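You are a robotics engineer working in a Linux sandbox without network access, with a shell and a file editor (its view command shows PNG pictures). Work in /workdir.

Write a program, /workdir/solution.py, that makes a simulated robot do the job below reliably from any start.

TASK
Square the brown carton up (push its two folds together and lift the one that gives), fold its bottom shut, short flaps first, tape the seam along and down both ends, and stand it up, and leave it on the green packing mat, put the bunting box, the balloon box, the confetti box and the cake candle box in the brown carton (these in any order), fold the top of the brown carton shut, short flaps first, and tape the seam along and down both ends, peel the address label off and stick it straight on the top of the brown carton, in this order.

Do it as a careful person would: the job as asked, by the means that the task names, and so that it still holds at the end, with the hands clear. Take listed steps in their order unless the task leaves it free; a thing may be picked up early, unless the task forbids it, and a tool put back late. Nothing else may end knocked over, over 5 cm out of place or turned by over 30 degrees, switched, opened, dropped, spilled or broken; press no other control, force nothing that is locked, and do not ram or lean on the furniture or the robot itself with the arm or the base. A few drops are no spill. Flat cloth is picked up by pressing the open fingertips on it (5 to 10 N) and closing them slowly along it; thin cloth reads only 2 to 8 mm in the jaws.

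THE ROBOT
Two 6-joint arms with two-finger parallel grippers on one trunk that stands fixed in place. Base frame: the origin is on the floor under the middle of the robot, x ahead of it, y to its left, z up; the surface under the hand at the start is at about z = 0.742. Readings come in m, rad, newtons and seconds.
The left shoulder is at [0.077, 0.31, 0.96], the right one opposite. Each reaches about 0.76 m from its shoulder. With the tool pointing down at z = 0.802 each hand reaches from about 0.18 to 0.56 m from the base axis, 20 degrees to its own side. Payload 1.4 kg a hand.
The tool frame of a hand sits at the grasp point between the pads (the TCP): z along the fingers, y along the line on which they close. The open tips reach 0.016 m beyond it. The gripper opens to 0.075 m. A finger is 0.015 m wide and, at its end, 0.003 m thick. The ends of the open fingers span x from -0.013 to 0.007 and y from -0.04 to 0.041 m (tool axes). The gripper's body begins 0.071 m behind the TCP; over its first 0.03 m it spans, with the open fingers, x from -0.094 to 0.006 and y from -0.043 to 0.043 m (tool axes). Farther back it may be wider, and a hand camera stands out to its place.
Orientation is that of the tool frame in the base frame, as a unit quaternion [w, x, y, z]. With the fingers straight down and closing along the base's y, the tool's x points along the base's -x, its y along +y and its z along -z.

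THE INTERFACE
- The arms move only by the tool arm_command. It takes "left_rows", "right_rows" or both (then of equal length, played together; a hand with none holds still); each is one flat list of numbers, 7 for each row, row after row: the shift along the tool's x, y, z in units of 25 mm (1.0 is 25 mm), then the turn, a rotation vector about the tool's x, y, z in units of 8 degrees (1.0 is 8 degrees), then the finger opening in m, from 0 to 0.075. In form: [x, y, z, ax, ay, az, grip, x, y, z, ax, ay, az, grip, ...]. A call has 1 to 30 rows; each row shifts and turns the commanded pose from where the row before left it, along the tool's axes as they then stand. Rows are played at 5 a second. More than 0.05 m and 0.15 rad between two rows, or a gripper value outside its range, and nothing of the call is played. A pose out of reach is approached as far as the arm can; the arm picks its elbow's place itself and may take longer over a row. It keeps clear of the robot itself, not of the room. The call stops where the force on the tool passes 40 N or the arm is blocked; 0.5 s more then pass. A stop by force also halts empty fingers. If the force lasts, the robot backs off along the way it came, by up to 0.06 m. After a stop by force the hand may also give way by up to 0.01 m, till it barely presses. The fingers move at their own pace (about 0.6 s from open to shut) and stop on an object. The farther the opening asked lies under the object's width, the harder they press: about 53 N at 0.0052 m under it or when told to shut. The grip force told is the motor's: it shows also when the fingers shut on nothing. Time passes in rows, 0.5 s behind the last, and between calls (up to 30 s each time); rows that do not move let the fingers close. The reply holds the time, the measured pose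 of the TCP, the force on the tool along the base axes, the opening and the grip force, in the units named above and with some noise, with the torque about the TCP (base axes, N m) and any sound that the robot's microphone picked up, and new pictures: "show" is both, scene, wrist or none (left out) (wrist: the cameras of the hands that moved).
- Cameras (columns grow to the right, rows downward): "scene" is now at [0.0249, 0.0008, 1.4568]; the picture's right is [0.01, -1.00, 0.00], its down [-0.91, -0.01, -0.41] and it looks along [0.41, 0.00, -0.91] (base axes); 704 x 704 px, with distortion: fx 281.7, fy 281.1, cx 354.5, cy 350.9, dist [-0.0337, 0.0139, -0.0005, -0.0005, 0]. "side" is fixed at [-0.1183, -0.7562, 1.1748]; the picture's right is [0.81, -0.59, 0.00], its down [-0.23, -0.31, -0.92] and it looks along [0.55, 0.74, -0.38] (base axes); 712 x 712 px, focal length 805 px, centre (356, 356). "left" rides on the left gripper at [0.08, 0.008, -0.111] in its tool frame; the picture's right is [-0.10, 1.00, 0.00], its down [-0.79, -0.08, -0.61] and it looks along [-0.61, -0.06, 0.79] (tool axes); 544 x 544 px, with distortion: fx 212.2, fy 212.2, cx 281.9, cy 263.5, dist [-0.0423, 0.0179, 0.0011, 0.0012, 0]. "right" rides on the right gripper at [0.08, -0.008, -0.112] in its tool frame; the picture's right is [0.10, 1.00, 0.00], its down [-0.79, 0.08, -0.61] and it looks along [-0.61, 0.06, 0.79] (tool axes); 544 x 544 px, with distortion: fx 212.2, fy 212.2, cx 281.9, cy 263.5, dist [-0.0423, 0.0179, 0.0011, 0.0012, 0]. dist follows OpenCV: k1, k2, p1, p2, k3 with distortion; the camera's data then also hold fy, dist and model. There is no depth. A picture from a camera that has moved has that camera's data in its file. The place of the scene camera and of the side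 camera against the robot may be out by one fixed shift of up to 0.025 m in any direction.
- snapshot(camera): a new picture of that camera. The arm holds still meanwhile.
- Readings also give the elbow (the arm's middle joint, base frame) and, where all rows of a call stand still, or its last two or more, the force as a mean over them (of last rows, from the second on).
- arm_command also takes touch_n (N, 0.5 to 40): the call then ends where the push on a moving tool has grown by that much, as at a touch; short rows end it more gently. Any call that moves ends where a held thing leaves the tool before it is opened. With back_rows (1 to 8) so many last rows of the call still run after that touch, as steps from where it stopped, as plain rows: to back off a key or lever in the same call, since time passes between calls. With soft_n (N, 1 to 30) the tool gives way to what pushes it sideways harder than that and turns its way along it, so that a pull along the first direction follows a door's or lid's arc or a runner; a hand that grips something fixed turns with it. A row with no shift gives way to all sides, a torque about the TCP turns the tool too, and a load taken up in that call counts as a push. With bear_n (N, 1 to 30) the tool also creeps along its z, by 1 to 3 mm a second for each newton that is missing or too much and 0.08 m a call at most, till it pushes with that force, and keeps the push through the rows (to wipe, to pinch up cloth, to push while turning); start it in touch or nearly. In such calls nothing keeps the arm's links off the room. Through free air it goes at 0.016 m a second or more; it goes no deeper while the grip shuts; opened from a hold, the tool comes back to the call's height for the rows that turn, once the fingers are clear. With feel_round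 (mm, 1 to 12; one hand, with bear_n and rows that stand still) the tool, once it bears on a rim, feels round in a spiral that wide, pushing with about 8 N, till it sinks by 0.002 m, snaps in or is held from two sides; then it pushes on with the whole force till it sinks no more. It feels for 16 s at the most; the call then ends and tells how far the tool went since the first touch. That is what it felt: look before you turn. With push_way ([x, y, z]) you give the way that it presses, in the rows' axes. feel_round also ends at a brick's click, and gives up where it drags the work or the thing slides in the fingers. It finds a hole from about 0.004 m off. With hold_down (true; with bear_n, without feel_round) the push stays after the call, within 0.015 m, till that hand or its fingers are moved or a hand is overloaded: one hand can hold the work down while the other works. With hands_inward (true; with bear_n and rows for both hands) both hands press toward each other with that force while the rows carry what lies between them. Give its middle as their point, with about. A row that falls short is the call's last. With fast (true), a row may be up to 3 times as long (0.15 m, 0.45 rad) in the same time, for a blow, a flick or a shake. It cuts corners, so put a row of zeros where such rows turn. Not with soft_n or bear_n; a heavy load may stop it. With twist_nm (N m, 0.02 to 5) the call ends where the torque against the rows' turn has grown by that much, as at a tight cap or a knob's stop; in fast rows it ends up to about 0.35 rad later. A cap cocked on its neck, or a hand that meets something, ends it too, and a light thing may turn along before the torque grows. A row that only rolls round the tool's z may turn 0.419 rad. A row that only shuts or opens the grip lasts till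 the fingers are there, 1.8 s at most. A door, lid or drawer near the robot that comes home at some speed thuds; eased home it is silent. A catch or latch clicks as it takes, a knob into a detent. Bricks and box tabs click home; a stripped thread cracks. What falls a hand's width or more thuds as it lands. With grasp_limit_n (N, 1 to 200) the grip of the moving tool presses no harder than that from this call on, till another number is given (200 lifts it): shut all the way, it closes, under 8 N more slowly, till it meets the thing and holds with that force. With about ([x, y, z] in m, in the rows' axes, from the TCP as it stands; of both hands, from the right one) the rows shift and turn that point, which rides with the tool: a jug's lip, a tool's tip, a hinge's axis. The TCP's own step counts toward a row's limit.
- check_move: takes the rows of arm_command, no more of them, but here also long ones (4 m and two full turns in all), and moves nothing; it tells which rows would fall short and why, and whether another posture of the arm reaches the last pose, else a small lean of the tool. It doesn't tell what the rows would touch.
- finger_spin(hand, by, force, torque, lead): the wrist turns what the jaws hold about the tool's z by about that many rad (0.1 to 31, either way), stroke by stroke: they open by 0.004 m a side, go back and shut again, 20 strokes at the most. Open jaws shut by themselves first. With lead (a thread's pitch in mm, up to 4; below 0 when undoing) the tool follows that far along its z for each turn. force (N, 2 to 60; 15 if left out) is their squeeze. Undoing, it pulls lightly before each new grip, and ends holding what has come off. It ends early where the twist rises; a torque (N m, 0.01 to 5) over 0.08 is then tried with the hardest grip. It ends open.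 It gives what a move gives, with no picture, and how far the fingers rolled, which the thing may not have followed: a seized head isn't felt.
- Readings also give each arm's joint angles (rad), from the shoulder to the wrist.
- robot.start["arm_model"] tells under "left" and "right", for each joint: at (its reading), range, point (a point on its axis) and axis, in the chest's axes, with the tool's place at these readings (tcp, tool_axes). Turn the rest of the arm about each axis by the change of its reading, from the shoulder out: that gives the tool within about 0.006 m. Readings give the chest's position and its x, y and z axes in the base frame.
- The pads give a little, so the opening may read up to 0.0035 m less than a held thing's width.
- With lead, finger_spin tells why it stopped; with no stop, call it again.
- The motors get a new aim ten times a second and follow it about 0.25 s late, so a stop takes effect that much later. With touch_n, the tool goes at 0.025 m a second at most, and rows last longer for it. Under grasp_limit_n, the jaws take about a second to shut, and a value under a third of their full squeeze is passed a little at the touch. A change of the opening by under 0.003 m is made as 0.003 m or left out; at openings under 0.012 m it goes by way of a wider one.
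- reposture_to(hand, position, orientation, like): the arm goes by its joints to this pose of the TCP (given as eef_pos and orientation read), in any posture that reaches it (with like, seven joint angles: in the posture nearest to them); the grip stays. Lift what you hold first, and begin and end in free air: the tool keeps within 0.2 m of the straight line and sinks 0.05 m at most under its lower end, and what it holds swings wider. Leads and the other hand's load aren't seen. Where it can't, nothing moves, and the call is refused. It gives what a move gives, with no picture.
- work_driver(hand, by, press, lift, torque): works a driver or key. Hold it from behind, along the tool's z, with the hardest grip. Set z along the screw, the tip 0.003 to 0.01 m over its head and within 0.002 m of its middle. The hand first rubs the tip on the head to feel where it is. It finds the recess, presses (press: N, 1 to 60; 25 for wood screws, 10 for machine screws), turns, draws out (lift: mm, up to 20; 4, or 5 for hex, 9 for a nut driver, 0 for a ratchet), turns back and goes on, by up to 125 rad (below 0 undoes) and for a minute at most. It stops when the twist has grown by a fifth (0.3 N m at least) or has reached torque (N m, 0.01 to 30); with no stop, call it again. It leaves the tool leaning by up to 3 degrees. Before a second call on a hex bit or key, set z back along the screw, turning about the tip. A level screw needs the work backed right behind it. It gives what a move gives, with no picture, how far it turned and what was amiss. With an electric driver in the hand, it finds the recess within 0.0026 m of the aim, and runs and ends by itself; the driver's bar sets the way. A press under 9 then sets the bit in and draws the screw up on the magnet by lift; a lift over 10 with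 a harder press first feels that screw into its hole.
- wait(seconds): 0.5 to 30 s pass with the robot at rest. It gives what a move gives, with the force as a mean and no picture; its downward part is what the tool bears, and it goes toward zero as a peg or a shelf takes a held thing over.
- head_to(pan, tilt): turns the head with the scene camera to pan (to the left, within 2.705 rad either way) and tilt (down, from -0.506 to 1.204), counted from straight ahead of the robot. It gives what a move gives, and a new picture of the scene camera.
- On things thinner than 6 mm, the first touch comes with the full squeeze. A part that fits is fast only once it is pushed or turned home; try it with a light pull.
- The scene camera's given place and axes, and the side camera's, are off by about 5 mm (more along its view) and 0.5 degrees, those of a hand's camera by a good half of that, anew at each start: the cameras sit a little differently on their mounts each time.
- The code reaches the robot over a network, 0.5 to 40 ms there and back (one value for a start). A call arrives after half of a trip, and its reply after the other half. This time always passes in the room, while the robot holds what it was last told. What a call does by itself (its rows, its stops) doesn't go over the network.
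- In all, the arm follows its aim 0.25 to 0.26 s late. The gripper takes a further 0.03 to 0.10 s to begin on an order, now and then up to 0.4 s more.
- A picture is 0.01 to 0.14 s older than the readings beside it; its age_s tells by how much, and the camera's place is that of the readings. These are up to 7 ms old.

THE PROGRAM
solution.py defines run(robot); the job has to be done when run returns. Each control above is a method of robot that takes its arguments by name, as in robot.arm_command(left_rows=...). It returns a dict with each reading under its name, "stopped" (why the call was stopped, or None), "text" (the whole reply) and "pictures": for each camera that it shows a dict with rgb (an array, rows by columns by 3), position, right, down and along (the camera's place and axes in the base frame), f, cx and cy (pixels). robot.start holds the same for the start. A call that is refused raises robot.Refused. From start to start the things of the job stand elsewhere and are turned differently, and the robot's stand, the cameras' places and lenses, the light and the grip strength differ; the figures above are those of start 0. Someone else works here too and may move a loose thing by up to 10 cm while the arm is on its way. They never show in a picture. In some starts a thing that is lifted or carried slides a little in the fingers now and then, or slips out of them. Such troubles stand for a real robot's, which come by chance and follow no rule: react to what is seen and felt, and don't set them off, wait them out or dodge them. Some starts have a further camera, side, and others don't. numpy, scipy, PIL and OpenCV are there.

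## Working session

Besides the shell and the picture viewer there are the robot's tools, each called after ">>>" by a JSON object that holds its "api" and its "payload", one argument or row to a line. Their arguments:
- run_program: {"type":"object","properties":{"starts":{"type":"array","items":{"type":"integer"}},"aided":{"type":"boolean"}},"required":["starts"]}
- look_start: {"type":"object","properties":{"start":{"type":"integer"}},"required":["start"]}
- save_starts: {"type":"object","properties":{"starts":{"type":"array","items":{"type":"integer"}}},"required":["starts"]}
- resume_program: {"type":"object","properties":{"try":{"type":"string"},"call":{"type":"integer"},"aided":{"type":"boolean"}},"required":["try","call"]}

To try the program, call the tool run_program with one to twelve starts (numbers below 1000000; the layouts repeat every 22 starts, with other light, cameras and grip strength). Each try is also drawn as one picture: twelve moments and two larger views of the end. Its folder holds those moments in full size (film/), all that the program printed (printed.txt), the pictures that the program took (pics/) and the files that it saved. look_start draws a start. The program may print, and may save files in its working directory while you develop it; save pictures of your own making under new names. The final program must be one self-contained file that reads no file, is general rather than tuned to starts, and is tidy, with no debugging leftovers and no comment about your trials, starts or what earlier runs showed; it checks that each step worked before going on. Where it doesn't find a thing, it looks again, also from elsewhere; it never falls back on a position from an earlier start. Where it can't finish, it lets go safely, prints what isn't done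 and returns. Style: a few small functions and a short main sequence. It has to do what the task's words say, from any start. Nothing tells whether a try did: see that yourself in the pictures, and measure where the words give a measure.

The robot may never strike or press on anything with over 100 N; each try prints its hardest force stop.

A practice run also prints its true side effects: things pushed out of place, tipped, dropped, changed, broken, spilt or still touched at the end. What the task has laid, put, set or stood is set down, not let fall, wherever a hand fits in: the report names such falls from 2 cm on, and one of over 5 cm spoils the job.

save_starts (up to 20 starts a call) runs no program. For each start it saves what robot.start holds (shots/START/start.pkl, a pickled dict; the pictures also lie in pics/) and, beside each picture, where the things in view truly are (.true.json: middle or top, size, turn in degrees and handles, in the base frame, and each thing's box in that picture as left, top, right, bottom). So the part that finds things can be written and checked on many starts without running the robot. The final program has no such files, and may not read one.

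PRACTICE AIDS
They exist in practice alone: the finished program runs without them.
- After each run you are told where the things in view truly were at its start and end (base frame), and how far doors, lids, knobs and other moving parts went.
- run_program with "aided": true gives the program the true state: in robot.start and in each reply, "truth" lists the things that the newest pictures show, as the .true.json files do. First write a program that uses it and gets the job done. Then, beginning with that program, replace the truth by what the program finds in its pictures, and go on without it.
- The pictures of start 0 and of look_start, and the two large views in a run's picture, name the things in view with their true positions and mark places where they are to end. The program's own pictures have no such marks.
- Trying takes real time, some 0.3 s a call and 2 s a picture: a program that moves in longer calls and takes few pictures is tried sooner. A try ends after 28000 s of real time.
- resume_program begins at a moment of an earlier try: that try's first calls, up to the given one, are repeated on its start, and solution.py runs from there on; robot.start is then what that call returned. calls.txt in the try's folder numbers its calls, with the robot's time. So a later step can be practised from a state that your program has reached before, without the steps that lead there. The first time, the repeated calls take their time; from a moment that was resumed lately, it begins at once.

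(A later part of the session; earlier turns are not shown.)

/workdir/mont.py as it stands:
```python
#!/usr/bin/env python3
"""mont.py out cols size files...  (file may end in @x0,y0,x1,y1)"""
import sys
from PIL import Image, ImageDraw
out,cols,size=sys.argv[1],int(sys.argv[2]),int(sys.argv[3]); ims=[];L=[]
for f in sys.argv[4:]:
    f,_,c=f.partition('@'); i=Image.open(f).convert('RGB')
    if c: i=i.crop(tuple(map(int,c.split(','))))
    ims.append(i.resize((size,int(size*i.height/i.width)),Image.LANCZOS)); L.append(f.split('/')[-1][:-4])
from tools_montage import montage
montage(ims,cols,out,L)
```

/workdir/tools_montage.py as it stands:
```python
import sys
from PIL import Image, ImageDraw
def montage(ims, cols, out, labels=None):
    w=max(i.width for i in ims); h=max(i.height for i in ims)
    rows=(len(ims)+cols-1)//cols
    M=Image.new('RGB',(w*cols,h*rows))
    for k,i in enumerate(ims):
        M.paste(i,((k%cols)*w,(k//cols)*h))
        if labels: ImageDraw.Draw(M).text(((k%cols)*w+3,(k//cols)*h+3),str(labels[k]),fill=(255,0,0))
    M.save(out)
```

>>> {"api": "run_program", "payload": {
  "starts": [11,12,13,14,15,16,17,18,19,20,21],
  "aided": true
}}

```text
start 11: the program ran to its end; ended at 5 s after 3 calls; force stops 0; side effects: none; picture: runs/069_start11/film.png
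truly, at the start (base frame, m): brown carton middle [0.481, 0.112, 0.744], turned -99.0 degrees; green packing mat top [0.535, 0.05, 0.742], turned -90.0 degrees; bunting box middle [0.558, 0.518, 0.755], turned -88.0 degrees; brown carton inside top [0.437, 0.119, 0.82], turned -99.0 degrees; balloon box middle [0.423, -0.209, 0.759], turned 173.0 degrees; confetti box middle [0.411, -0.391, 0.757], turned -158.0 degrees; cake candle box middle [0.513, 0.377, 0.751], turned 56.0 degrees; address label middle [0.673, 0.378, 0.816], turned -122.0 degrees; brown carton back bottom flap middle [0.371, -0.023, 0.753], turned to 0.0 degrees (shut 90.0, open 0.0); brown carton right bottom flap middle [0.37, -0.053, 0.746], turned to -0.0 degrees (shut 90.0, open 0.0); brown carton back wall middle [0.459, -0.036, 0.753], turned to 178.0 degrees (shut 90.0, open 0.0); brown carton front bottom flap middle [0.393, 0.126, 0.744], turned to 0.0 degrees (shut 90.0, open 0.0); brown carton left bottom flap middle [0.402, 0.155, 0.75], turned to 0.0 degrees (shut 90.0, open 0.0); brown carton back top flap middle [0.547, -0.049, 0.753], turned to 0.0 degrees (shut 90.0, open 0.0); brown carton left wall middle [0.486, 0.142, 0.75], turned to 2.0 degrees (shut 90.0, open 0.0); brown carton front top flap middle [0.569, 0.099, 0.744], turned to 0.0 degrees (shut 90.0, open 0.0)
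truly, at the end (base frame, m): brown carton middle [0.481, 0.112, 0.744], turned -99.0 degrees; green packing mat top [0.535, 0.05, 0.742], turned -90.0 degrees; bunting box middle [0.558, 0.518, 0.755], turned -88.0 degrees; brown carton inside top [0.437, 0.119, 0.82], turned -99.0 degrees; balloon box middle [0.423, -0.209, 0.759], turned 173.0 degrees; confetti box middle [0.411, -0.391, 0.757], turned -158.0 degrees; cake candle box middle [0.513, 0.377, 0.751], turned 56.0 degrees; address label middle [0.673, 0.378, 0.816], turned -122.0 degrees
truly, parts that move: brown carton back bottom flap turns from 90 (shut) to 0 (open) degrees: 0 at the start, 0 to 0 on the way, 0 at the end; brown carton right bottom flap turns from 90 (shut) to 0 (open) degrees: -0 at the start, -0 to -0 on the way, -0 at the end; brown carton back wall turns from 90 (shut) to 0 (open) degrees: 178 at the start, 178 to 178 on the way, 178 at the end; brown carton front bottom flap turns from 90 (shut) to 0 (open) degrees: 0 at the start, 0 to 0 on the way, 0 at the end; brown carton left bottom flap turns from 90 (shut) to 0 (open) degrees: 0 at the start, 0 to 0 on the way, 0 at the end; brown carton back top flap turns from 90 (shut) to 0 (open) degrees: 0 at the start, 0 to 0 on the way, 0 at the end; brown carton left wall turns from 90 (shut) to 0 (open) degrees: 2 at the start, 2 to 2 on the way, 2 at the end; brown carton front top flap turns from 90 (shut) to 0 (open) degrees: 0 at the start, 0 to 0 on the way, 0 at the end

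start 12: the program ran to its end; ended at 6 s after 3 calls; force stops 0; side effects: none; picture: runs/069_start12/film.png
truly, at the start (base frame, m): brown carton middle [0.529, 0.132, 0.744], turned -104.0 degrees; green packing mat top [0.485, 0.1, 0.742], turned -90.0 degrees; bunting box middle [0.491, 0.475, 0.755], turned 9.0 degrees; brown carton inside top [0.485, 0.143, 0.82], turned -104.0 degrees; balloon box middle [0.378, -0.156, 0.758], turned -94.0 degrees; confetti box middle [0.353, -0.267, 0.757], turned 5.0 degrees; cake candle box middle [0.363, 0.473, 0.751], turned -39.0 degrees; address label middle [0.596, 0.434, 0.816], turned -94.0 degrees; brown carton back bottom flap middle [0.406, 0.008, 0.753], turned to 0.0 degrees (shut 90.0, open 0.0); brown carton right bottom flap middle [0.403, -0.022, 0.746], turned to -0.0 degrees (shut 90.0, open 0.0); brown carton back wall middle [0.492, -0.013, 0.753], turned to 178.0 degrees (shut 90.0, open 0.0); brown carton front bottom flap middle [0.442, 0.154, 0.744], turned to 0.0 degrees (shut 90.0, open 0.0); brown carton left bottom flap middle [0.453, 0.182, 0.75], turned to 0.0 degrees (shut 90.0, open 0.0); brown carton left wall middle [0.536, 0.162, 0.75], turned to 2.0 degrees (shut 90.0, open 0.0); brown carton back top flap middle [0.579, -0.034, 0.753], turned to 0.0 degrees (shut 90.0, open 0.0); brown carton front top flap middle [0.615, 0.111, 0.744], turned to 0.0 degrees (shut 90.0, open 0.0)
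truly, at the end (base frame, m): brown carton middle [0.529, 0.132, 0.744], turned -104.0 degrees; green packing mat top [0.485, 0.1, 0.742], turned -90.0 degrees; bunting box middle [0.491, 0.475, 0.755], turned 9.0 degrees; brown carton inside top [0.485, 0.143, 0.82], turned -104.0 degrees; balloon box middle [0.378, -0.156, 0.758], turned -94.0 degrees; confetti box middle [0.353, -0.267, 0.757], turned 5.0 degrees; cake candle box middle [0.363, 0.473, 0.751], turned -39.0 degrees; address label middle [0.596, 0.434, 0.816], turned -94.0 degrees
truly, parts that move: brown carton back bottom flap turns from 90 (shut) to 0 (open) degrees: 0 at the start, 0 to 0 on the way, 0 at the end; brown carton right bottom flap turns from 90 (shut) to 0 (open) degrees: -0 at the start, -0 to -0 on the way, -0 at the end; brown carton back wall turns from 90 (shut) to 0 (open) degrees: 178 at the start, 178 to 178 on the way, 178 at the end; brown carton front bottom flap turns from 90 (shut) to 0 (open) degrees: 0 at the start, 0 to 0 on the way, 0 at the end; brown carton left bottom flap turns from 90 (shut) to 0 (open) degrees: 0 at the start, 0 to 0 on the way, 0 at the end; brown carton left wall turns from 90 (shut) to 0 (open) degrees: 2 at the start, 2 to 2 on the way, 2 at the end; brown carton back top flap turns from 90 (shut) to 0 (open) degrees: 0 at the start, 0 to 0 on the way, 0 at the end; brown carton front top flap turns from 90 (shut) to 0 (open) degrees: 0 at the start, 0 to 0 on the way, 0 at the end

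start 13: the program ran to its end; ended at 5 s after 3 calls; force stops 0; side effects: none; picture: runs/069_start13/film.png
truly, at the start (base frame, m): brown carton middle [0.51, 0.074, 0.744], turned -54.0 degrees; green packing mat top [0.485, 0.1, 0.742], turned -90.0 degrees; bunting box middle [0.336, 0.378, 0.755], turned -166.0 degrees; brown carton inside top [0.474, 0.048, 0.82], turned -54.0 degrees; balloon box middle [0.379, -0.191, 0.758], turned -129.0 degrees; confetti box middle [0.376, -0.373, 0.757], turned -128.0 degrees; cake candle box middle [0.437, 0.372, 0.751], turned 138.0 degrees; address label middle [0.551, 0.414, 0.816], turned -91.0 degrees; brown carton left bottom flap middle [0.423, 0.049, 0.75], turned to 0.0 degrees (shut 90.0, open 0.0); brown carton front bottom flap middle [0.438, 0.022, 0.744], turned to 0.0 degrees (shut 90.0, open 0.0); brown carton left wall middle [0.492, 0.098, 0.75], turned to 2.0 degrees (shut 90.0, open 0.0); brown carton back bottom flap middle [0.525, -0.1, 0.753], turned to 0.0 degrees (shut 90.0, open 0.0); brown carton left top flap middle [0.561, 0.148, 0.75], turned to 0.0 degrees (shut 90.0, open 0.0); brown carton front top flap middle [0.582, 0.125, 0.744], turned to 0.0 degrees (shut 90.0, open 0.0); label feeder middle [0.577, 0.413, 0.777], turned -91.0 degrees; brown carton back wall middle [0.597, -0.048, 0.753], turned to 178.0 degrees (shut 90.0, open 0.0)
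truly, at the end (base frame, m): brown carton middle [0.51, 0.074, 0.744], turned -54.0 degrees; green packing mat top [0.485, 0.1, 0.742], turned -90.0 degrees; bunting box middle [0.336, 0.378, 0.755], turned -166.0 degrees; brown carton inside top [0.474, 0.048, 0.82], turned -54.0 degrees; balloon box middle [0.379, -0.191, 0.758], turned -129.0 degrees; confetti box middle [0.376, -0.373, 0.757], turned -128.0 degrees; cake candle box middle [0.437, 0.372, 0.751], turned 138.0 degrees; address label middle [0.551, 0.414, 0.816], turned -91.0 degrees; label feeder middle [0.577, 0.413, 0.777], turned -91.0 degrees
truly, parts that move: brown carton left bottom flap turns from 90 (shut) to 0 (open) degrees: 0 at the start, 0 to 0 on the way, 0 at the end; brown carton front bottom flap turns from 90 (shut) to 0 (open) degrees: 0 at the start, 0 to 0 on the way, 0 at the end; brown carton left wall turns from 90 (shut) to 0 (open) degrees: 2 at the start, 2 to 2 on the way, 2 at the end; brown carton back bottom flap turns from 90 (shut) to 0 (open) degrees: 0 at the start, 0 to 0 on the way, 0 at the end; brown carton left top flap turns from 90 (shut) to 0 (open) degrees: 0 at the start, 0 to 0 on the way, 0 at the end; brown carton front top flap turns from 90 (shut) to 0 (open) degrees: 0 at the start, 0 to 0 on the way, 0 at the end; brown carton back wall turns from 90 (shut) to 0 (open) degrees: 178 at the start, 178 to 178 on the way, 178 at the end

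start 14: the program ran to its end; ended at 5 s after 3 calls; force stops 0; side effects: none; picture: runs/069_start14/film.png
truly, at the start (base frame, m): brown carton middle [0.466, 0.066, 0.744], turned -99.0 degrees; green packing mat top [0.485, 0.05, 0.742], turned -90.0 degrees; bunting box middle [0.396, 0.405, 0.755], turned -124.0 degrees; brown carton inside top [0.422, 0.073, 0.82], turned -99.0 degrees; balloon box middle [0.387, -0.247, 0.758], turned 121.0 degrees; confetti box middle [0.386, -0.353, 0.757], turned -24.0 degrees; cake candle box middle [0.562, 0.428, 0.751], turned -167.0 degrees; address label middle [0.704, 0.33, 0.816], turned -119.0 degrees; brown carton back bottom flap middle [0.354, -0.067, 0.753], turned to 0.0 degrees (shut 90.0, open 0.0); brown carton front bottom flap middle [0.378, 0.08, 0.744], turned to 0.0 degrees (shut 90.0, open 0.0); brown carton back wall middle [0.442, -0.082, 0.753], turned to 178.0 degrees (shut 90.0, open 0.0); brown carton left bottom flap middle [0.387, 0.11, 0.75], turned to 0.0 degrees (shut 90.0, open 0.0); brown carton left wall middle [0.471, 0.096, 0.75], turned to 2.0 degrees (shut 90.0, open 0.0); brown carton back top flap middle [0.529, -0.096, 0.753], turned to 0.0 degrees (shut 90.0, open 0.0); brown carton front top flap middle [0.553, 0.052, 0.744], turned to 0.0 degrees (shut 90.0, open 0.0); brown carton left top flap middle [0.554, 0.082, 0.75], turned to 0.0 degrees (shut 90.0, open 0.0)
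truly, at the end (base frame, m): brown carton middle [0.466, 0.066, 0.744], turned -99.0 degrees; green packing mat top [0.485, 0.05, 0.742], turned -90.0 degrees; bunting box middle [0.396, 0.405, 0.755], turned -124.0 degrees; brown carton inside top [0.422, 0.073, 0.82], turned -99.0 degrees; balloon box middle [0.387, -0.247, 0.758], turned 121.0 degrees; confetti box middle [0.386, -0.353, 0.757], turned -24.0 degrees; cake candle box middle [0.562, 0.428, 0.751], turned -167.0 degrees; address label middle [0.704, 0.33, 0.816], turned -119.0 degrees
truly, parts that move: brown carton back bottom flap turns from 90 (shut) to 0 (open) degrees: 0 at the start, 0 to 0 on the way, 0 at the end; brown carton front bottom flap turns from 90 (shut) to 0 (open) degrees: 0 at the start, 0 to 0 on the way, 0 at the end; brown carton back wall turns from 90 (shut) to 0 (open) degrees: 178 at the start, 178 to 178 on the way, 178 at the end; brown carton left bottom flap turns from 90 (shut) to 0 (open) degrees: 0 at the start, 0 to 0 on the way, 0 at the end; brown carton left wall turns from 90 (shut) to 0 (open) degrees: 2 at the start, 2 to 2 on the way, 2 at the end; brown carton back top flap turns from 90 (shut) to 0 (open) degrees: 0 at the start, 0 to 0 on the way, 0 at the end; brown carton front top flap turns from 90 (shut) to 0 (open) degrees: 0 at the start, 0 to 0 on the way, 0 at the end; brown carton left top flap turns from 90 (shut) to 0 (open) degrees: 0 at the start, 0 to 0 on the way, 0 at the end

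start 15: the program ran to its end; ended at 5 s after 3 calls; force stops 0; side effects: none; picture: runs/069_start15/film.png
truly, at the start (base frame, m): brown carton middle [0.512, 0.117, 0.744], turned -122.0 degrees; green packing mat top [0.485, 0.05, 0.742], turned -90.0 degrees; bunting box middle [0.383, 0.353, 0.755], turned -53.0 degrees; brown carton inside top [0.474, 0.141, 0.82], turned -122.0 degrees; balloon box middle [0.394, -0.222, 0.758], turned -117.0 degrees; confetti box middle [0.405, -0.345, 0.757], turned 170.0 degrees; cake candle box middle [0.509, 0.333, 0.751], turned -150.0 degrees; address label middle [0.698, 0.32, 0.816], turned -67.0 degrees; brown carton right bottom flap middle [0.344, 0.01, 0.746], turned to -0.0 degrees (shut 90.0, open 0.0); brown carton back bottom flap middle [0.357, 0.038, 0.753], turned to 0.0 degrees (shut 90.0, open 0.0); brown carton right wall middle [0.416, -0.035, 0.746], turned to 2.0 degrees (shut 90.0, open 0.0); brown carton back wall middle [0.432, -0.01, 0.753], turned to 178.0 degrees (shut 90.0, open 0.0); brown carton left bottom flap middle [0.456, 0.188, 0.75], turned to 0.0 degrees (shut 90.0, open 0.0); brown carton back top flap middle [0.507, -0.057, 0.753], turned to 0.0 degrees (shut 90.0, open 0.0); brown carton front bottom flap middle [0.437, 0.165, 0.744], turned to 0.0 degrees (shut 90.0, open 0.0); brown carton left wall middle [0.528, 0.143, 0.75], turned to 2.0 degrees (shut 90.0, open 0.0)
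truly, at the end (base frame, m): brown carton middle [0.512, 0.117, 0.744], turned -122.0 degrees; green packing mat top [0.485, 0.05, 0.742], turned -90.0 degrees; bunting box middle [0.383, 0.353, 0.755], turned -53.0 degrees; brown carton inside top [0.474, 0.141, 0.82], turned -122.0 degrees; balloon box middle [0.394, -0.222, 0.758], turned -117.0 degrees; confetti box middle [0.405, -0.345, 0.757], turned 170.0 degrees; cake candle box middle [0.509, 0.333, 0.751], turned -150.0 degrees; address label middle [0.698, 0.32, 0.816], turned -67.0 degrees
truly, parts that move: brown carton right bottom flap turns from 90 (shut) to 0 (open) degrees: -0 at the start, -0 to -0 on the way, -0 at the end; brown carton back bottom flap turns from 90 (shut) to 0 (open) degrees: 0 at the start, 0 to 0 on the way, 0 at the end; brown carton right wall turns from 90 (shut) to 0 (open) degrees: 2 at the start, 2 to 2 on the way, 2 at the end; brown carton back wall turns from 90 (shut) to 0 (open) degrees: 178 at the start, 178 to 178 on the way, 178 at the end; brown carton left bottom flap turns from 90 (shut) to 0 (open) degrees: 0 at the start, 0 to 0 on the way, 0 at the end; brown carton back top flap turns from 90 (shut) to 0 (open) degrees: 0 at the start, 0 to 0 on the way, 0 at the end; brown carton front bottom flap turns from 90 (shut) to 0 (open) degrees: 0 at the start, 0 to 0 on the way, 0 at the end; brown carton left wall turns from 90 (shut) to 0 (open) degrees: 2 at the start, 2 to 2 on the way, 2 at the end

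start 16: the program ran to its end; ended at 4 s after 3 calls; force stops 0; side effects: none; picture: runs/069_start16/film.png
truly, at the start (base frame, m): brown carton middle [0.479, -0.101, 0.744], turned -97.0 degrees; green packing mat top [0.485, -0.1, 0.742], turned -90.0 degrees; bunting box middle [0.418, 0.316, 0.755], turned 7.0 degrees; brown carton inside top [0.435, -0.095, 0.82], turned -97.0 degrees; balloon box middle [0.412, -0.391, 0.758], turned -73.0 degrees; confetti box middle [0.437, -0.481, 0.757], turned 177.0 degrees; cake candle box middle [0.473, 0.133, 0.753], turned 28.0 degrees; address label middle [0.664, 0.203, 0.816], turned -88.0 degrees; brown carton back bottom flap middle [0.373, -0.239, 0.753], turned to 0.0 degrees (shut 90.0, open 0.0); brown carton right bottom flap middle [0.373, -0.269, 0.746], turned to -0.0 degrees (shut 90.0, open 0.0); brown carton back wall middle [0.461, -0.25, 0.753], turned to 178.0 degrees (shut 90.0, open 0.0); brown carton front bottom flap middle [0.391, -0.09, 0.744], turned to 0.0 degrees (shut 90.0, open 0.0); brown carton left bottom flap middle [0.399, -0.06, 0.75], turned to 0.0 degrees (shut 90.0, open 0.0); brown carton left wall middle [0.483, -0.071, 0.75], turned to 2.0 degrees (shut 90.0, open 0.0); brown carton back top flap middle [0.549, -0.261, 0.753], turned to 0.0 degrees (shut 90.0, open 0.0); brown carton right top flap middle [0.541, -0.29, 0.746], turned to -0.0 degrees (shut 90.0, open 0.0)
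truly, at the end (base frame, m): brown carton middle [0.479, -0.101, 0.744], turned -97.0 degrees; green packing mat top [0.485, -0.1, 0.742], turned -90.0 degrees; bunting box middle [0.418, 0.316, 0.755], turned 7.0 degrees; brown carton inside top [0.435, -0.095, 0.82], turned -97.0 degrees; balloon box middle [0.412, -0.391, 0.758], turned -73.0 degrees; confetti box middle [0.437, -0.481, 0.757], turned 177.0 degrees; cake candle box middle [0.473, 0.133, 0.753], turned 28.0 degrees; address label middle [0.664, 0.203, 0.816], turned -88.0 degrees; brown carton right bottom flap middle [0.373, -0.269, 0.746], turned to -0.0 degrees (shut 90.0, open 0.0); brown carton back bottom flap middle [0.373, -0.239, 0.753], turned to 0.0 degrees (shut 90.0, open 0.0); brown carton right wall middle [0.457, -0.28, 0.746], turned to 2.0 degrees (shut 90.0, open 0.0); brown carton back wall middle [0.461, -0.25, 0.753], turned to 178.0 degrees (shut 90.0, open 0.0)
truly, parts that move: brown carton back bottom flap turns from 90 (shut) to 0 (open) degrees: 0 at the start, 0 to 0 on the way, 0 at the end; brown carton right bottom flap turns from 90 (shut) to 0 (open) degrees: -0 at the start, -0 to -0 on the way, -0 at the end; brown carton back wall turns from 90 (shut) to 0 (open) degrees: 178 at the start, 178 to 178 on the way, 178 at the end; brown carton front bottom flap turns from 90 (shut) to 0 (open) degrees: 0 at the start, 0 to 0 on the way, 0 at the end; brown carton left bottom flap turns from 90 (shut) to 0 (open) degrees: 0 at the start, 0 to 0 on the way, 0 at the end; brown carton left wall turns from 90 (shut) to 0 (open) degrees: 2 at the start, 2 to 2 on the way, 2 at the end; brown carton back top flap turns from 90 (shut) to 0 (open) degrees: 0 at the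 start, 0 to 0 on the way, 0 at the end; brown carton right top flap turns from 90 (shut) to 0 (open) degrees: -0 at the start, -0 to -0 on the way, -0 at the end

start 17: the program ran to its end; ended at 5 s after 3 calls; force stops 0; side effects: none; picture: runs/069_start17/film.png
truly, at the start (base frame, m): brown carton middle [0.546, 0.187, 0.744], turned -90.0 degrees; green packing mat top [0.485, 0.1, 0.742], turned -90.0 degrees; bunting box middle [0.423, 0.453, 0.755], turned 89.0 degrees; brown carton inside top [0.501, 0.187, 0.82], turned -90.0 degrees; balloon box middle [0.364, -0.168, 0.758], turned -145.0 degrees; confetti box middle [0.395, -0.278, 0.757], turned 14.0 degrees; cake candle box middle [0.375, 0.36, 0.751], turned -85.0 degrees; address label middle [0.605, 0.421, 0.816], turned -100.0 degrees; brown carton back bottom flap middle [0.458, 0.036, 0.753], turned to 0.0 degrees (shut 90.0, open 0.0); brown carton right bottom flap middle [0.462, 0.006, 0.746], turned to -0.0 degrees (shut 90.0, open 0.0); brown carton left bottom flap middle [0.46, 0.216, 0.75], turned to 0.0 degrees (shut 90.0, open 0.0); brown carton front bottom flap middle [0.457, 0.186, 0.744], turned to 0.0 degrees (shut 90.0, open 0.0); brown carton back wall middle [0.547, 0.037, 0.753], turned to 178.0 degrees (shut 90.0, open 0.0); brown carton left wall middle [0.545, 0.217, 0.75], turned to 2.0 degrees (shut 90.0, open 0.0); brown carton left top flap middle [0.63, 0.218, 0.75], turned to 0.0 degrees (shut 90.0, open 0.0); brown carton back top flap middle [0.635, 0.038, 0.753], turned to 0.0 degrees (shut 90.0, open 0.0)
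truly, at the end (base frame, m): brown carton middle [0.546, 0.187, 0.744], turned -90.0 degrees; green packing mat top [0.485, 0.1, 0.742], turned -90.0 degrees; bunting box middle [0.423, 0.453, 0.755], turned 89.0 degrees; brown carton inside top [0.501, 0.187, 0.82], turned -90.0 degrees; balloon box middle [0.364, -0.168, 0.758], turned -145.0 degrees; confetti box middle [0.395, -0.278, 0.757], turned 14.0 degrees; cake candle box middle [0.375, 0.36, 0.751], turned -85.0 degrees; address label middle [0.605, 0.421, 0.816], turned -100.0 degrees
truly, parts that move: brown carton back bottom flap turns from 90 (shut) to 0 (open) degrees: 0 at the start, 0 to 0 on the way, 0 at the end; brown carton right bottom flap turns from 90 (shut) to 0 (open) degrees: -0 at the start, -0 to -0 on the way, -0 at the end; brown carton left bottom flap turns from 90 (shut) to 0 (open) degrees: 0 at the start, 0 to 0 on the way, 0 at the end; brown carton front bottom flap turns from 90 (shut) to 0 (open) degrees: 0 at the start, 0 to 0 on the way, 0 at the end; brown carton back wall turns from 90 (shut) to 0 (open) degrees: 178 at the start, 178 to 178 on the way, 178 at the end; brown carton left wall turns from 90 (shut) to 0 (open) degrees: 2 at the start, 2 to 2 on the way, 2 at the end; brown carton left top flap turns from 90 (shut) to 0 (open) degrees: 0 at the start, 0 to 0 on the way, 0 at the end; brown carton back top flap turns from 90 (shut) to 0 (open) degrees: 0 at the start, 0 to 0 on the way, 0 at the end

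start 18: the program ran to its end; ended at 4 s after 3 calls; force stops 0; side effects: none; picture: runs/069_start18/film.png
truly, at the start (base frame, m): brown carton middle [0.413, -0.004, 0.744], turned -1.0 degrees; green packing mat top [0.435, 0.0, 0.742], turned -90.0 degrees; bunting box middle [0.44, 0.447, 0.755], turned 96.0 degrees; brown carton inside top [0.413, -0.049, 0.82], turned -1.0 degrees; balloon box middle [0.337, -0.312, 0.758], turned 85.0 degrees; confetti box middle [0.334, -0.422, 0.757], turned -65.0 degrees; cake candle box middle [0.357, 0.327, 0.751], turned 117.0 degrees; address label middle [0.569, 0.35, 0.816], turned -94.0 degrees; brown carton left bottom flap middle [0.382, -0.088, 0.75], turned to 0.0 degrees (shut 90.0, open 0.0); brown carton front bottom flap middle [0.412, -0.093, 0.744], turned to 0.0 degrees (shut 90.0, open 0.0); brown carton left wall middle [0.383, -0.004, 0.75], turned to 2.0 degrees (shut 90.0, open 0.0); brown carton left top flap middle [0.384, 0.081, 0.75], turned to 0.0 degrees (shut 90.0, open 0.0); brown carton front top flap middle [0.415, 0.085, 0.744], turned to 0.0 degrees (shut 90.0, open 0.0); brown carton back bottom flap middle [0.562, -0.095, 0.753], turned to 0.0 degrees (shut 90.0, open 0.0); brown carton back wall middle [0.563, -0.006, 0.753], turned to 178.0 degrees (shut 90.0, open 0.0); red tape gun middle [0.573, -0.387, 0.769], turned 29.0 degrees
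truly, at the end (base frame, m): brown carton middle [0.413, -0.004, 0.744], turned -1.0 degrees; green packing mat top [0.435, 0.0, 0.742], turned -90.0 degrees; bunting box middle [0.44, 0.447, 0.755], turned 96.0 degrees; brown carton inside top [0.413, -0.049, 0.82], turned -1.0 degrees; balloon box middle [0.337, -0.312, 0.758], turned 85.0 degrees; confetti box middle [0.334, -0.422, 0.757], turned -65.0 degrees; cake candle box middle [0.357, 0.327, 0.751], turned 117.0 degrees; address label middle [0.569, 0.35, 0.816], turned -94.0 degrees
truly, parts that move: brown carton left bottom flap turns from 90 (shut) to 0 (open) degrees: 0 at the start, 0 to 0 on the way, 0 at the end; brown carton front bottom flap turns from 90 (shut) to 0 (open) degrees: 0 at the start, 0 to 0 on the way, 0 at the end; brown carton left wall turns from 90 (shut) to 0 (open) degrees: 2 at the start, 2 to 2 on the way, 2 at the end; brown carton left top flap turns from 90 (shut) to 0 (open) degrees: 0 at the start, 0 to 0 on the way, 0 at the end; brown carton front top flap turns from 90 (shut) to 0 (open) degrees: 0 at the start, 0 to 0 on the way, 0 at the end; brown carton back bottom flap turns from 90 (shut) to 0 (open) degrees: 0 at the start, 0 to 0 on the way, 0 at the end; brown carton back wall turns from 90 (shut) to 0 (open) degrees: 178 at the start, 178 to 178 on the way, 178 at the end

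start 19: the program ran to its end; ended at 4 s after 3 calls; force stops 0; side effects: none; picture: runs/069_start19/film.png
truly, at the start (base frame, m): brown carton middle [0.428, -0.014, 0.744], turned -46.0 degrees; green packing mat top [0.435, -0.05, 0.742], turned -90.0 degrees; bunting box middle [0.416, 0.255, 0.755], turned 160.0 degrees; brown carton inside top [0.396, -0.045, 0.82], turned -46.0 degrees; balloon box middle [0.318, -0.299, 0.759], turned 32.0 degrees; confetti box middle [0.347, -0.484, 0.757], turned 10.0 degrees; cake candle box middle [0.31, 0.316, 0.751], turned -127.0 degrees; address label middle [0.581, 0.296, 0.816], turned -109.0 degrees; brown carton left wall middle [0.407, 0.008, 0.75], turned to 2.0 degrees (shut 90.0, open 0.0); brown carton left top flap middle [0.469, 0.066, 0.75], turned to 0.0 degrees (shut 90.0, open 0.0); brown carton left bottom flap middle [0.346, -0.051, 0.75], turned to 0.0 degrees (shut 90.0, open 0.0); brown carton front bottom flap middle [0.364, -0.076, 0.744], turned to 0.0 degrees (shut 90.0, open 0.0); brown carton front top flap middle [0.492, 0.047, 0.744], turned to 0.0 degrees (shut 90.0, open 0.0); brown carton back bottom flap middle [0.467, -0.184, 0.753], turned to 0.0 degrees (shut 90.0, open 0.0); brown carton back wall middle [0.532, -0.123, 0.753], turned to 178.0 degrees (shut 90.0, open 0.0); label feeder middle [0.606, 0.287, 0.777], turned -109.0 degrees
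truly, at the end (base frame, m): brown carton middle [0.428, -0.014, 0.744], turned -46.0 degrees; green packing mat top [0.435, -0.05, 0.742], turned -90.0 degrees; bunting box middle [0.416, 0.255, 0.755], turned 160.0 degrees; brown carton inside top [0.396, -0.045, 0.82], turned -46.0 degrees; balloon box middle [0.318, -0.299, 0.759], turned 32.0 degrees; confetti box middle [0.347, -0.484, 0.757], turned 10.0 degrees; cake candle box middle [0.31, 0.316, 0.751], turned -127.0 degrees; address label middle [0.581, 0.296, 0.816], turned -109.0 degrees; red tape gun middle [0.561, -0.453, 0.769], turned 18.0 degrees
truly, parts that move: brown carton left wall turns from 90 (shut) to 0 (open) degrees: 2 at the start, 2 to 2 on the way, 2 at the end; brown carton left top flap turns from 90 (shut) to 0 (open) degrees: 0 at the start, 0 to 0 on the way, 0 at the end; brown carton left bottom flap turns from 90 (shut) to 0 (open) degrees: 0 at the start, 0 to 0 on the way, 0 at the end; brown carton front bottom flap turns from 90 (shut) to 0 (open) degrees: 0 at the start, 0 to 0 on the way, 0 at the end; brown carton front top flap turns from 90 (shut) to 0 (open) degrees: 0 at the start, 0 to 0 on the way, 0 at the end; brown carton back bottom flap turns from 90 (shut) to 0 (open) degrees: 0 at the start, 0 to 0 on the way, 0 at the end; brown carton back wall turns from 90 (shut) to 0 (open) degrees: 178 at the start, 178 to 178 on the way, 178 at the end

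start 20: the program ran to its end; ended at 5 s after 3 calls; force stops 0; side effects: none; picture: runs/069_start20/film.png
truly, at the start (base frame, m): brown carton middle [0.5, 0.034, 0.744], turned -100.0 degrees; green packing mat top [0.485, 0.0, 0.742], turned -90.0 degrees; bunting box middle [0.458, 0.395, 0.755], turned 149.0 degrees; brown carton inside top [0.456, 0.042, 0.82], turned -100.0 degrees; balloon box middle [0.328, -0.268, 0.758], turned 11.0 degrees; confetti box middle [0.378, -0.389, 0.757], turned -134.0 degrees; cake candle box middle [0.347, 0.3, 0.751], turned -82.0 degrees; address label middle [0.576, 0.301, 0.816], turned -88.0 degrees; brown carton back bottom flap middle [0.385, -0.098, 0.753], turned to 0.0 degrees (shut 90.0, open 0.0); brown carton right bottom flap middle [0.384, -0.128, 0.746], turned to -0.0 degrees (shut 90.0, open 0.0); brown carton back wall middle [0.473, -0.114, 0.753], turned to 178.0 degrees (shut 90.0, open 0.0); brown carton front bottom flap middle [0.412, 0.05, 0.744], turned to 0.0 degrees (shut 90.0, open 0.0); brown carton left bottom flap middle [0.422, 0.079, 0.75], turned to 0.0 degrees (shut 90.0, open 0.0); brown carton back top flap middle [0.56, -0.13, 0.753], turned to 0.0 degrees (shut 90.0, open 0.0); brown carton left wall middle [0.505, 0.063, 0.75], turned to 2.0 degrees (shut 90.0, open 0.0); brown carton front top flap middle [0.587, 0.018, 0.744], turned to 0.0 degrees (shut 90.0, open 0.0)
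truly, at the end (base frame, m): brown carton middle [0.5, 0.034, 0.744], turned -100.0 degrees; green packing mat top [0.485, 0.0, 0.742], turned -90.0 degrees; bunting box middle [0.458, 0.395, 0.755], turned 149.0 degrees; brown carton inside top [0.456, 0.042, 0.82], turned -100.0 degrees; balloon box middle [0.328, -0.268, 0.758], turned 11.0 degrees; confetti box middle [0.378, -0.389, 0.757], turned -134.0 degrees; cake candle box middle [0.347, 0.3, 0.751], turned -82.0 degrees; address label middle [0.576, 0.301, 0.816], turned -88.0 degrees
truly, parts that move: brown carton back bottom flap turns from 90 (shut) to 0 (open) degrees: 0 at the start, 0 to 0 on the way, 0 at the end; brown carton right bottom flap turns from 90 (shut) to 0 (open) degrees: -0 at the start, -0 to -0 on the way, -0 at the end; brown carton back wall turns from 90 (shut) to 0 (open) degrees: 178 at the start, 178 to 178 on the way, 178 at the end; brown carton front bottom flap turns from 90 (shut) to 0 (open) degrees: 0 at the start, 0 to 0 on the way, 0 at the end; brown carton left bottom flap turns from 90 (shut) to 0 (open) degrees: 0 at the start, 0 to 0 on the way, 0 at the end; brown carton back top flap turns from 90 (shut) to 0 (open) degrees: 0 at the start, 0 to 0 on the way, 0 at the end; brown carton left wall turns from 90 (shut) to 0 (open) degrees: 2 at the start, 2 to 2 on the way, 2 at the end; brown carton front top flap turns from 90 (shut) to 0 (open) degrees: 0 at the start, 0 to 0 on the way, 0 at the end

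start 21: the program ran to its end; ended at 5 s after 3 calls; force stops 0; side effects: none; picture: runs/069_start21/film.png
truly, at the start (base frame, m): brown carton middle [0.435, 0.126, 0.744], turned -69.0 degrees; green packing mat top [0.485, 0.05, 0.742], turned -90.0 degrees; bunting box middle [0.424, 0.372, 0.755], turned -150.0 degrees; brown carton inside top [0.393, 0.11, 0.82], turned -69.0 degrees; balloon box middle [0.39, -0.248, 0.758], turned 7.0 degrees; confetti box middle [0.38, -0.388, 0.757], turned 83.0 degrees; cake candle box middle [0.528, 0.408, 0.751], turned -172.0 degrees; address label middle [0.631, 0.358, 0.816], turned -123.0 degrees; brown carton back bottom flap middle [0.407, -0.046, 0.753], turned to 0.0 degrees (shut 90.0, open 0.0); brown carton front bottom flap middle [0.352, 0.094, 0.744], turned to 0.0 degrees (shut 90.0, open 0.0); brown carton left bottom flap middle [0.345, 0.123, 0.75], turned to 0.0 degrees (shut 90.0, open 0.0); brown carton back wall middle [0.49, -0.013, 0.753], turned to 178.0 degrees (shut 90.0, open 0.0); brown carton left wall middle [0.424, 0.154, 0.75], turned to 2.0 degrees (shut 90.0, open 0.0); brown carton back top flap middle [0.572, 0.019, 0.753], turned to 0.0 degrees (shut 90.0, open 0.0); brown carton right top flap middle [0.58, -0.01, 0.746], turned to -0.0 degrees (shut 90.0, open 0.0); brown carton front top flap middle [0.517, 0.159, 0.744], turned to 0.0 degrees (shut 90.0, open 0.0)
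truly, at the end (base frame, m): brown carton middle [0.435, 0.126, 0.744], turned -69.0 degrees; green packing mat top [0.485, 0.05, 0.742], turned -90.0 degrees; bunting box middle [0.424, 0.372, 0.755], turned -150.0 degrees; brown carton inside top [0.393, 0.11, 0.82], turned -69.0 degrees; balloon box middle [0.39, -0.248, 0.758], turned 7.0 degrees; confetti box middle [0.38, -0.388, 0.757], turned 83.0 degrees; cake candle box middle [0.528, 0.408, 0.751], turned -172.0 degrees; address label middle [0.631, 0.358, 0.816], turned -123.0 degrees
truly, parts that move: brown carton back bottom flap turns from 90 (shut) to 0 (open) degrees: 0 at the start, 0 to 0 on the way, 0 at the end; brown carton front bottom flap turns from 90 (shut) to 0 (open) degrees: 0 at the start, 0 to 0 on the way, 0 at the end; brown carton left bottom flap turns from 90 (shut) to 0 (open) degrees: 0 at the start, 0 to 0 on the way, 0 at the end; brown carton back wall turns from 90 (shut) to 0 (open) degrees: 178 at the start, 178 to 178 on the way, 178 at the end; brown carton left wall turns from 90 (shut) to 0 (open) degrees: 2 at the start, 2 to 2 on the way, 2 at the end; brown carton back top flap turns from 90 (shut) to 0 (open) degrees: 0 at the start, 0 to 0 on the way, 0 at the end; brown carton right top flap turns from 90 (shut) to 0 (open) degrees: -0 at the start, -0 to -0 on the way, -0 at the end; brown carton front top flap turns from 90 (shut) to 0 (open) degrees: 0 at the start, 0 to 0 on the way, 0 at the end
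```

```bash
cd /workdir && ./mont.py v/m1.png 2 850 runs/069_start15/pics/002_scene.png@120,130,590,470 runs/069_start15/pics/003_scene.png@60,280,650,704 runs/069_start19/pics/002_scene.png@120,130,590,470 runs/025_start4/pics/002_scene.png@120,130,590,470
```

```text
(no output)
```

View /workdir/v/m1.png

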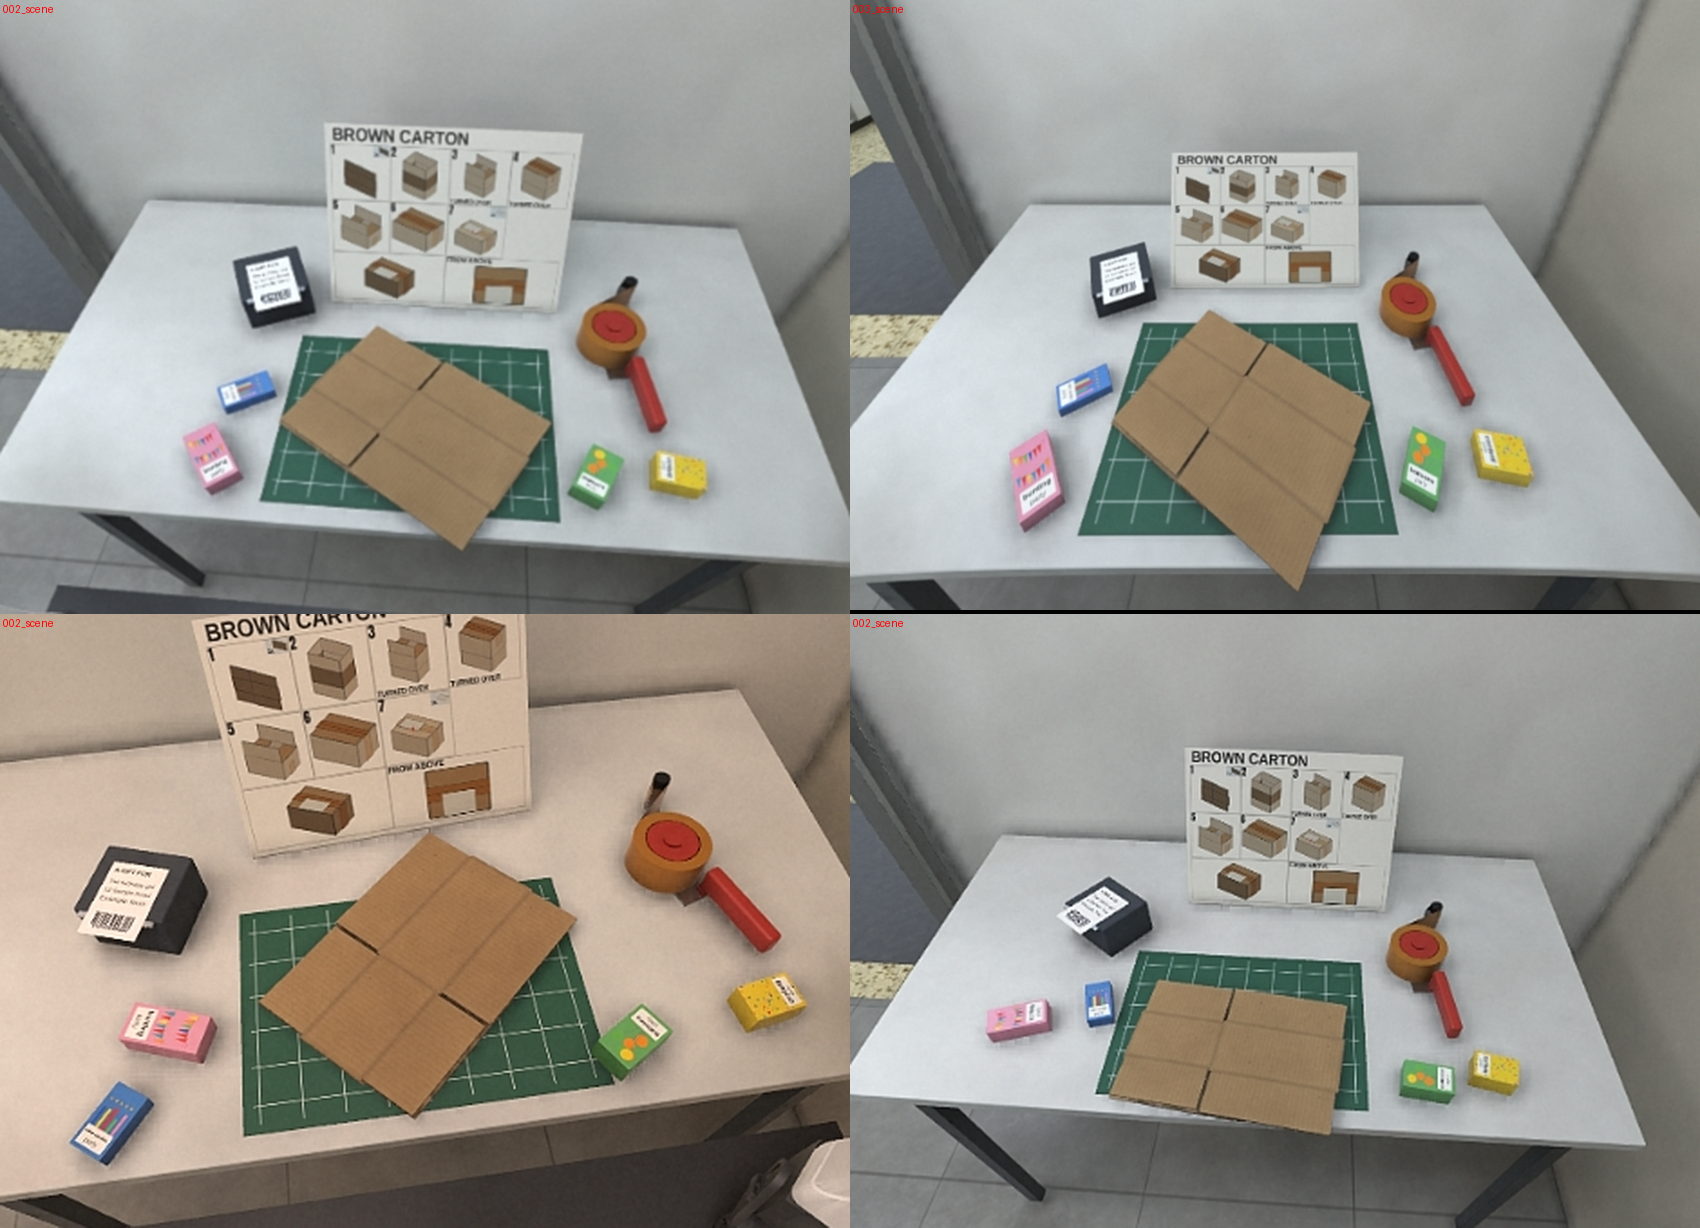

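```bash
cd /workdir && L=""; for r in 036 043 061 062 063 064; do for f in $(ls runs/${r}_start7/pics/*_scene.png | grep -v /000_ | tail -4); do L="$L $f@250,220,470,400"; done; done; echo $L | wc -w; ./mont.py v/m1.png 5 380 $L
```

```text
21
```

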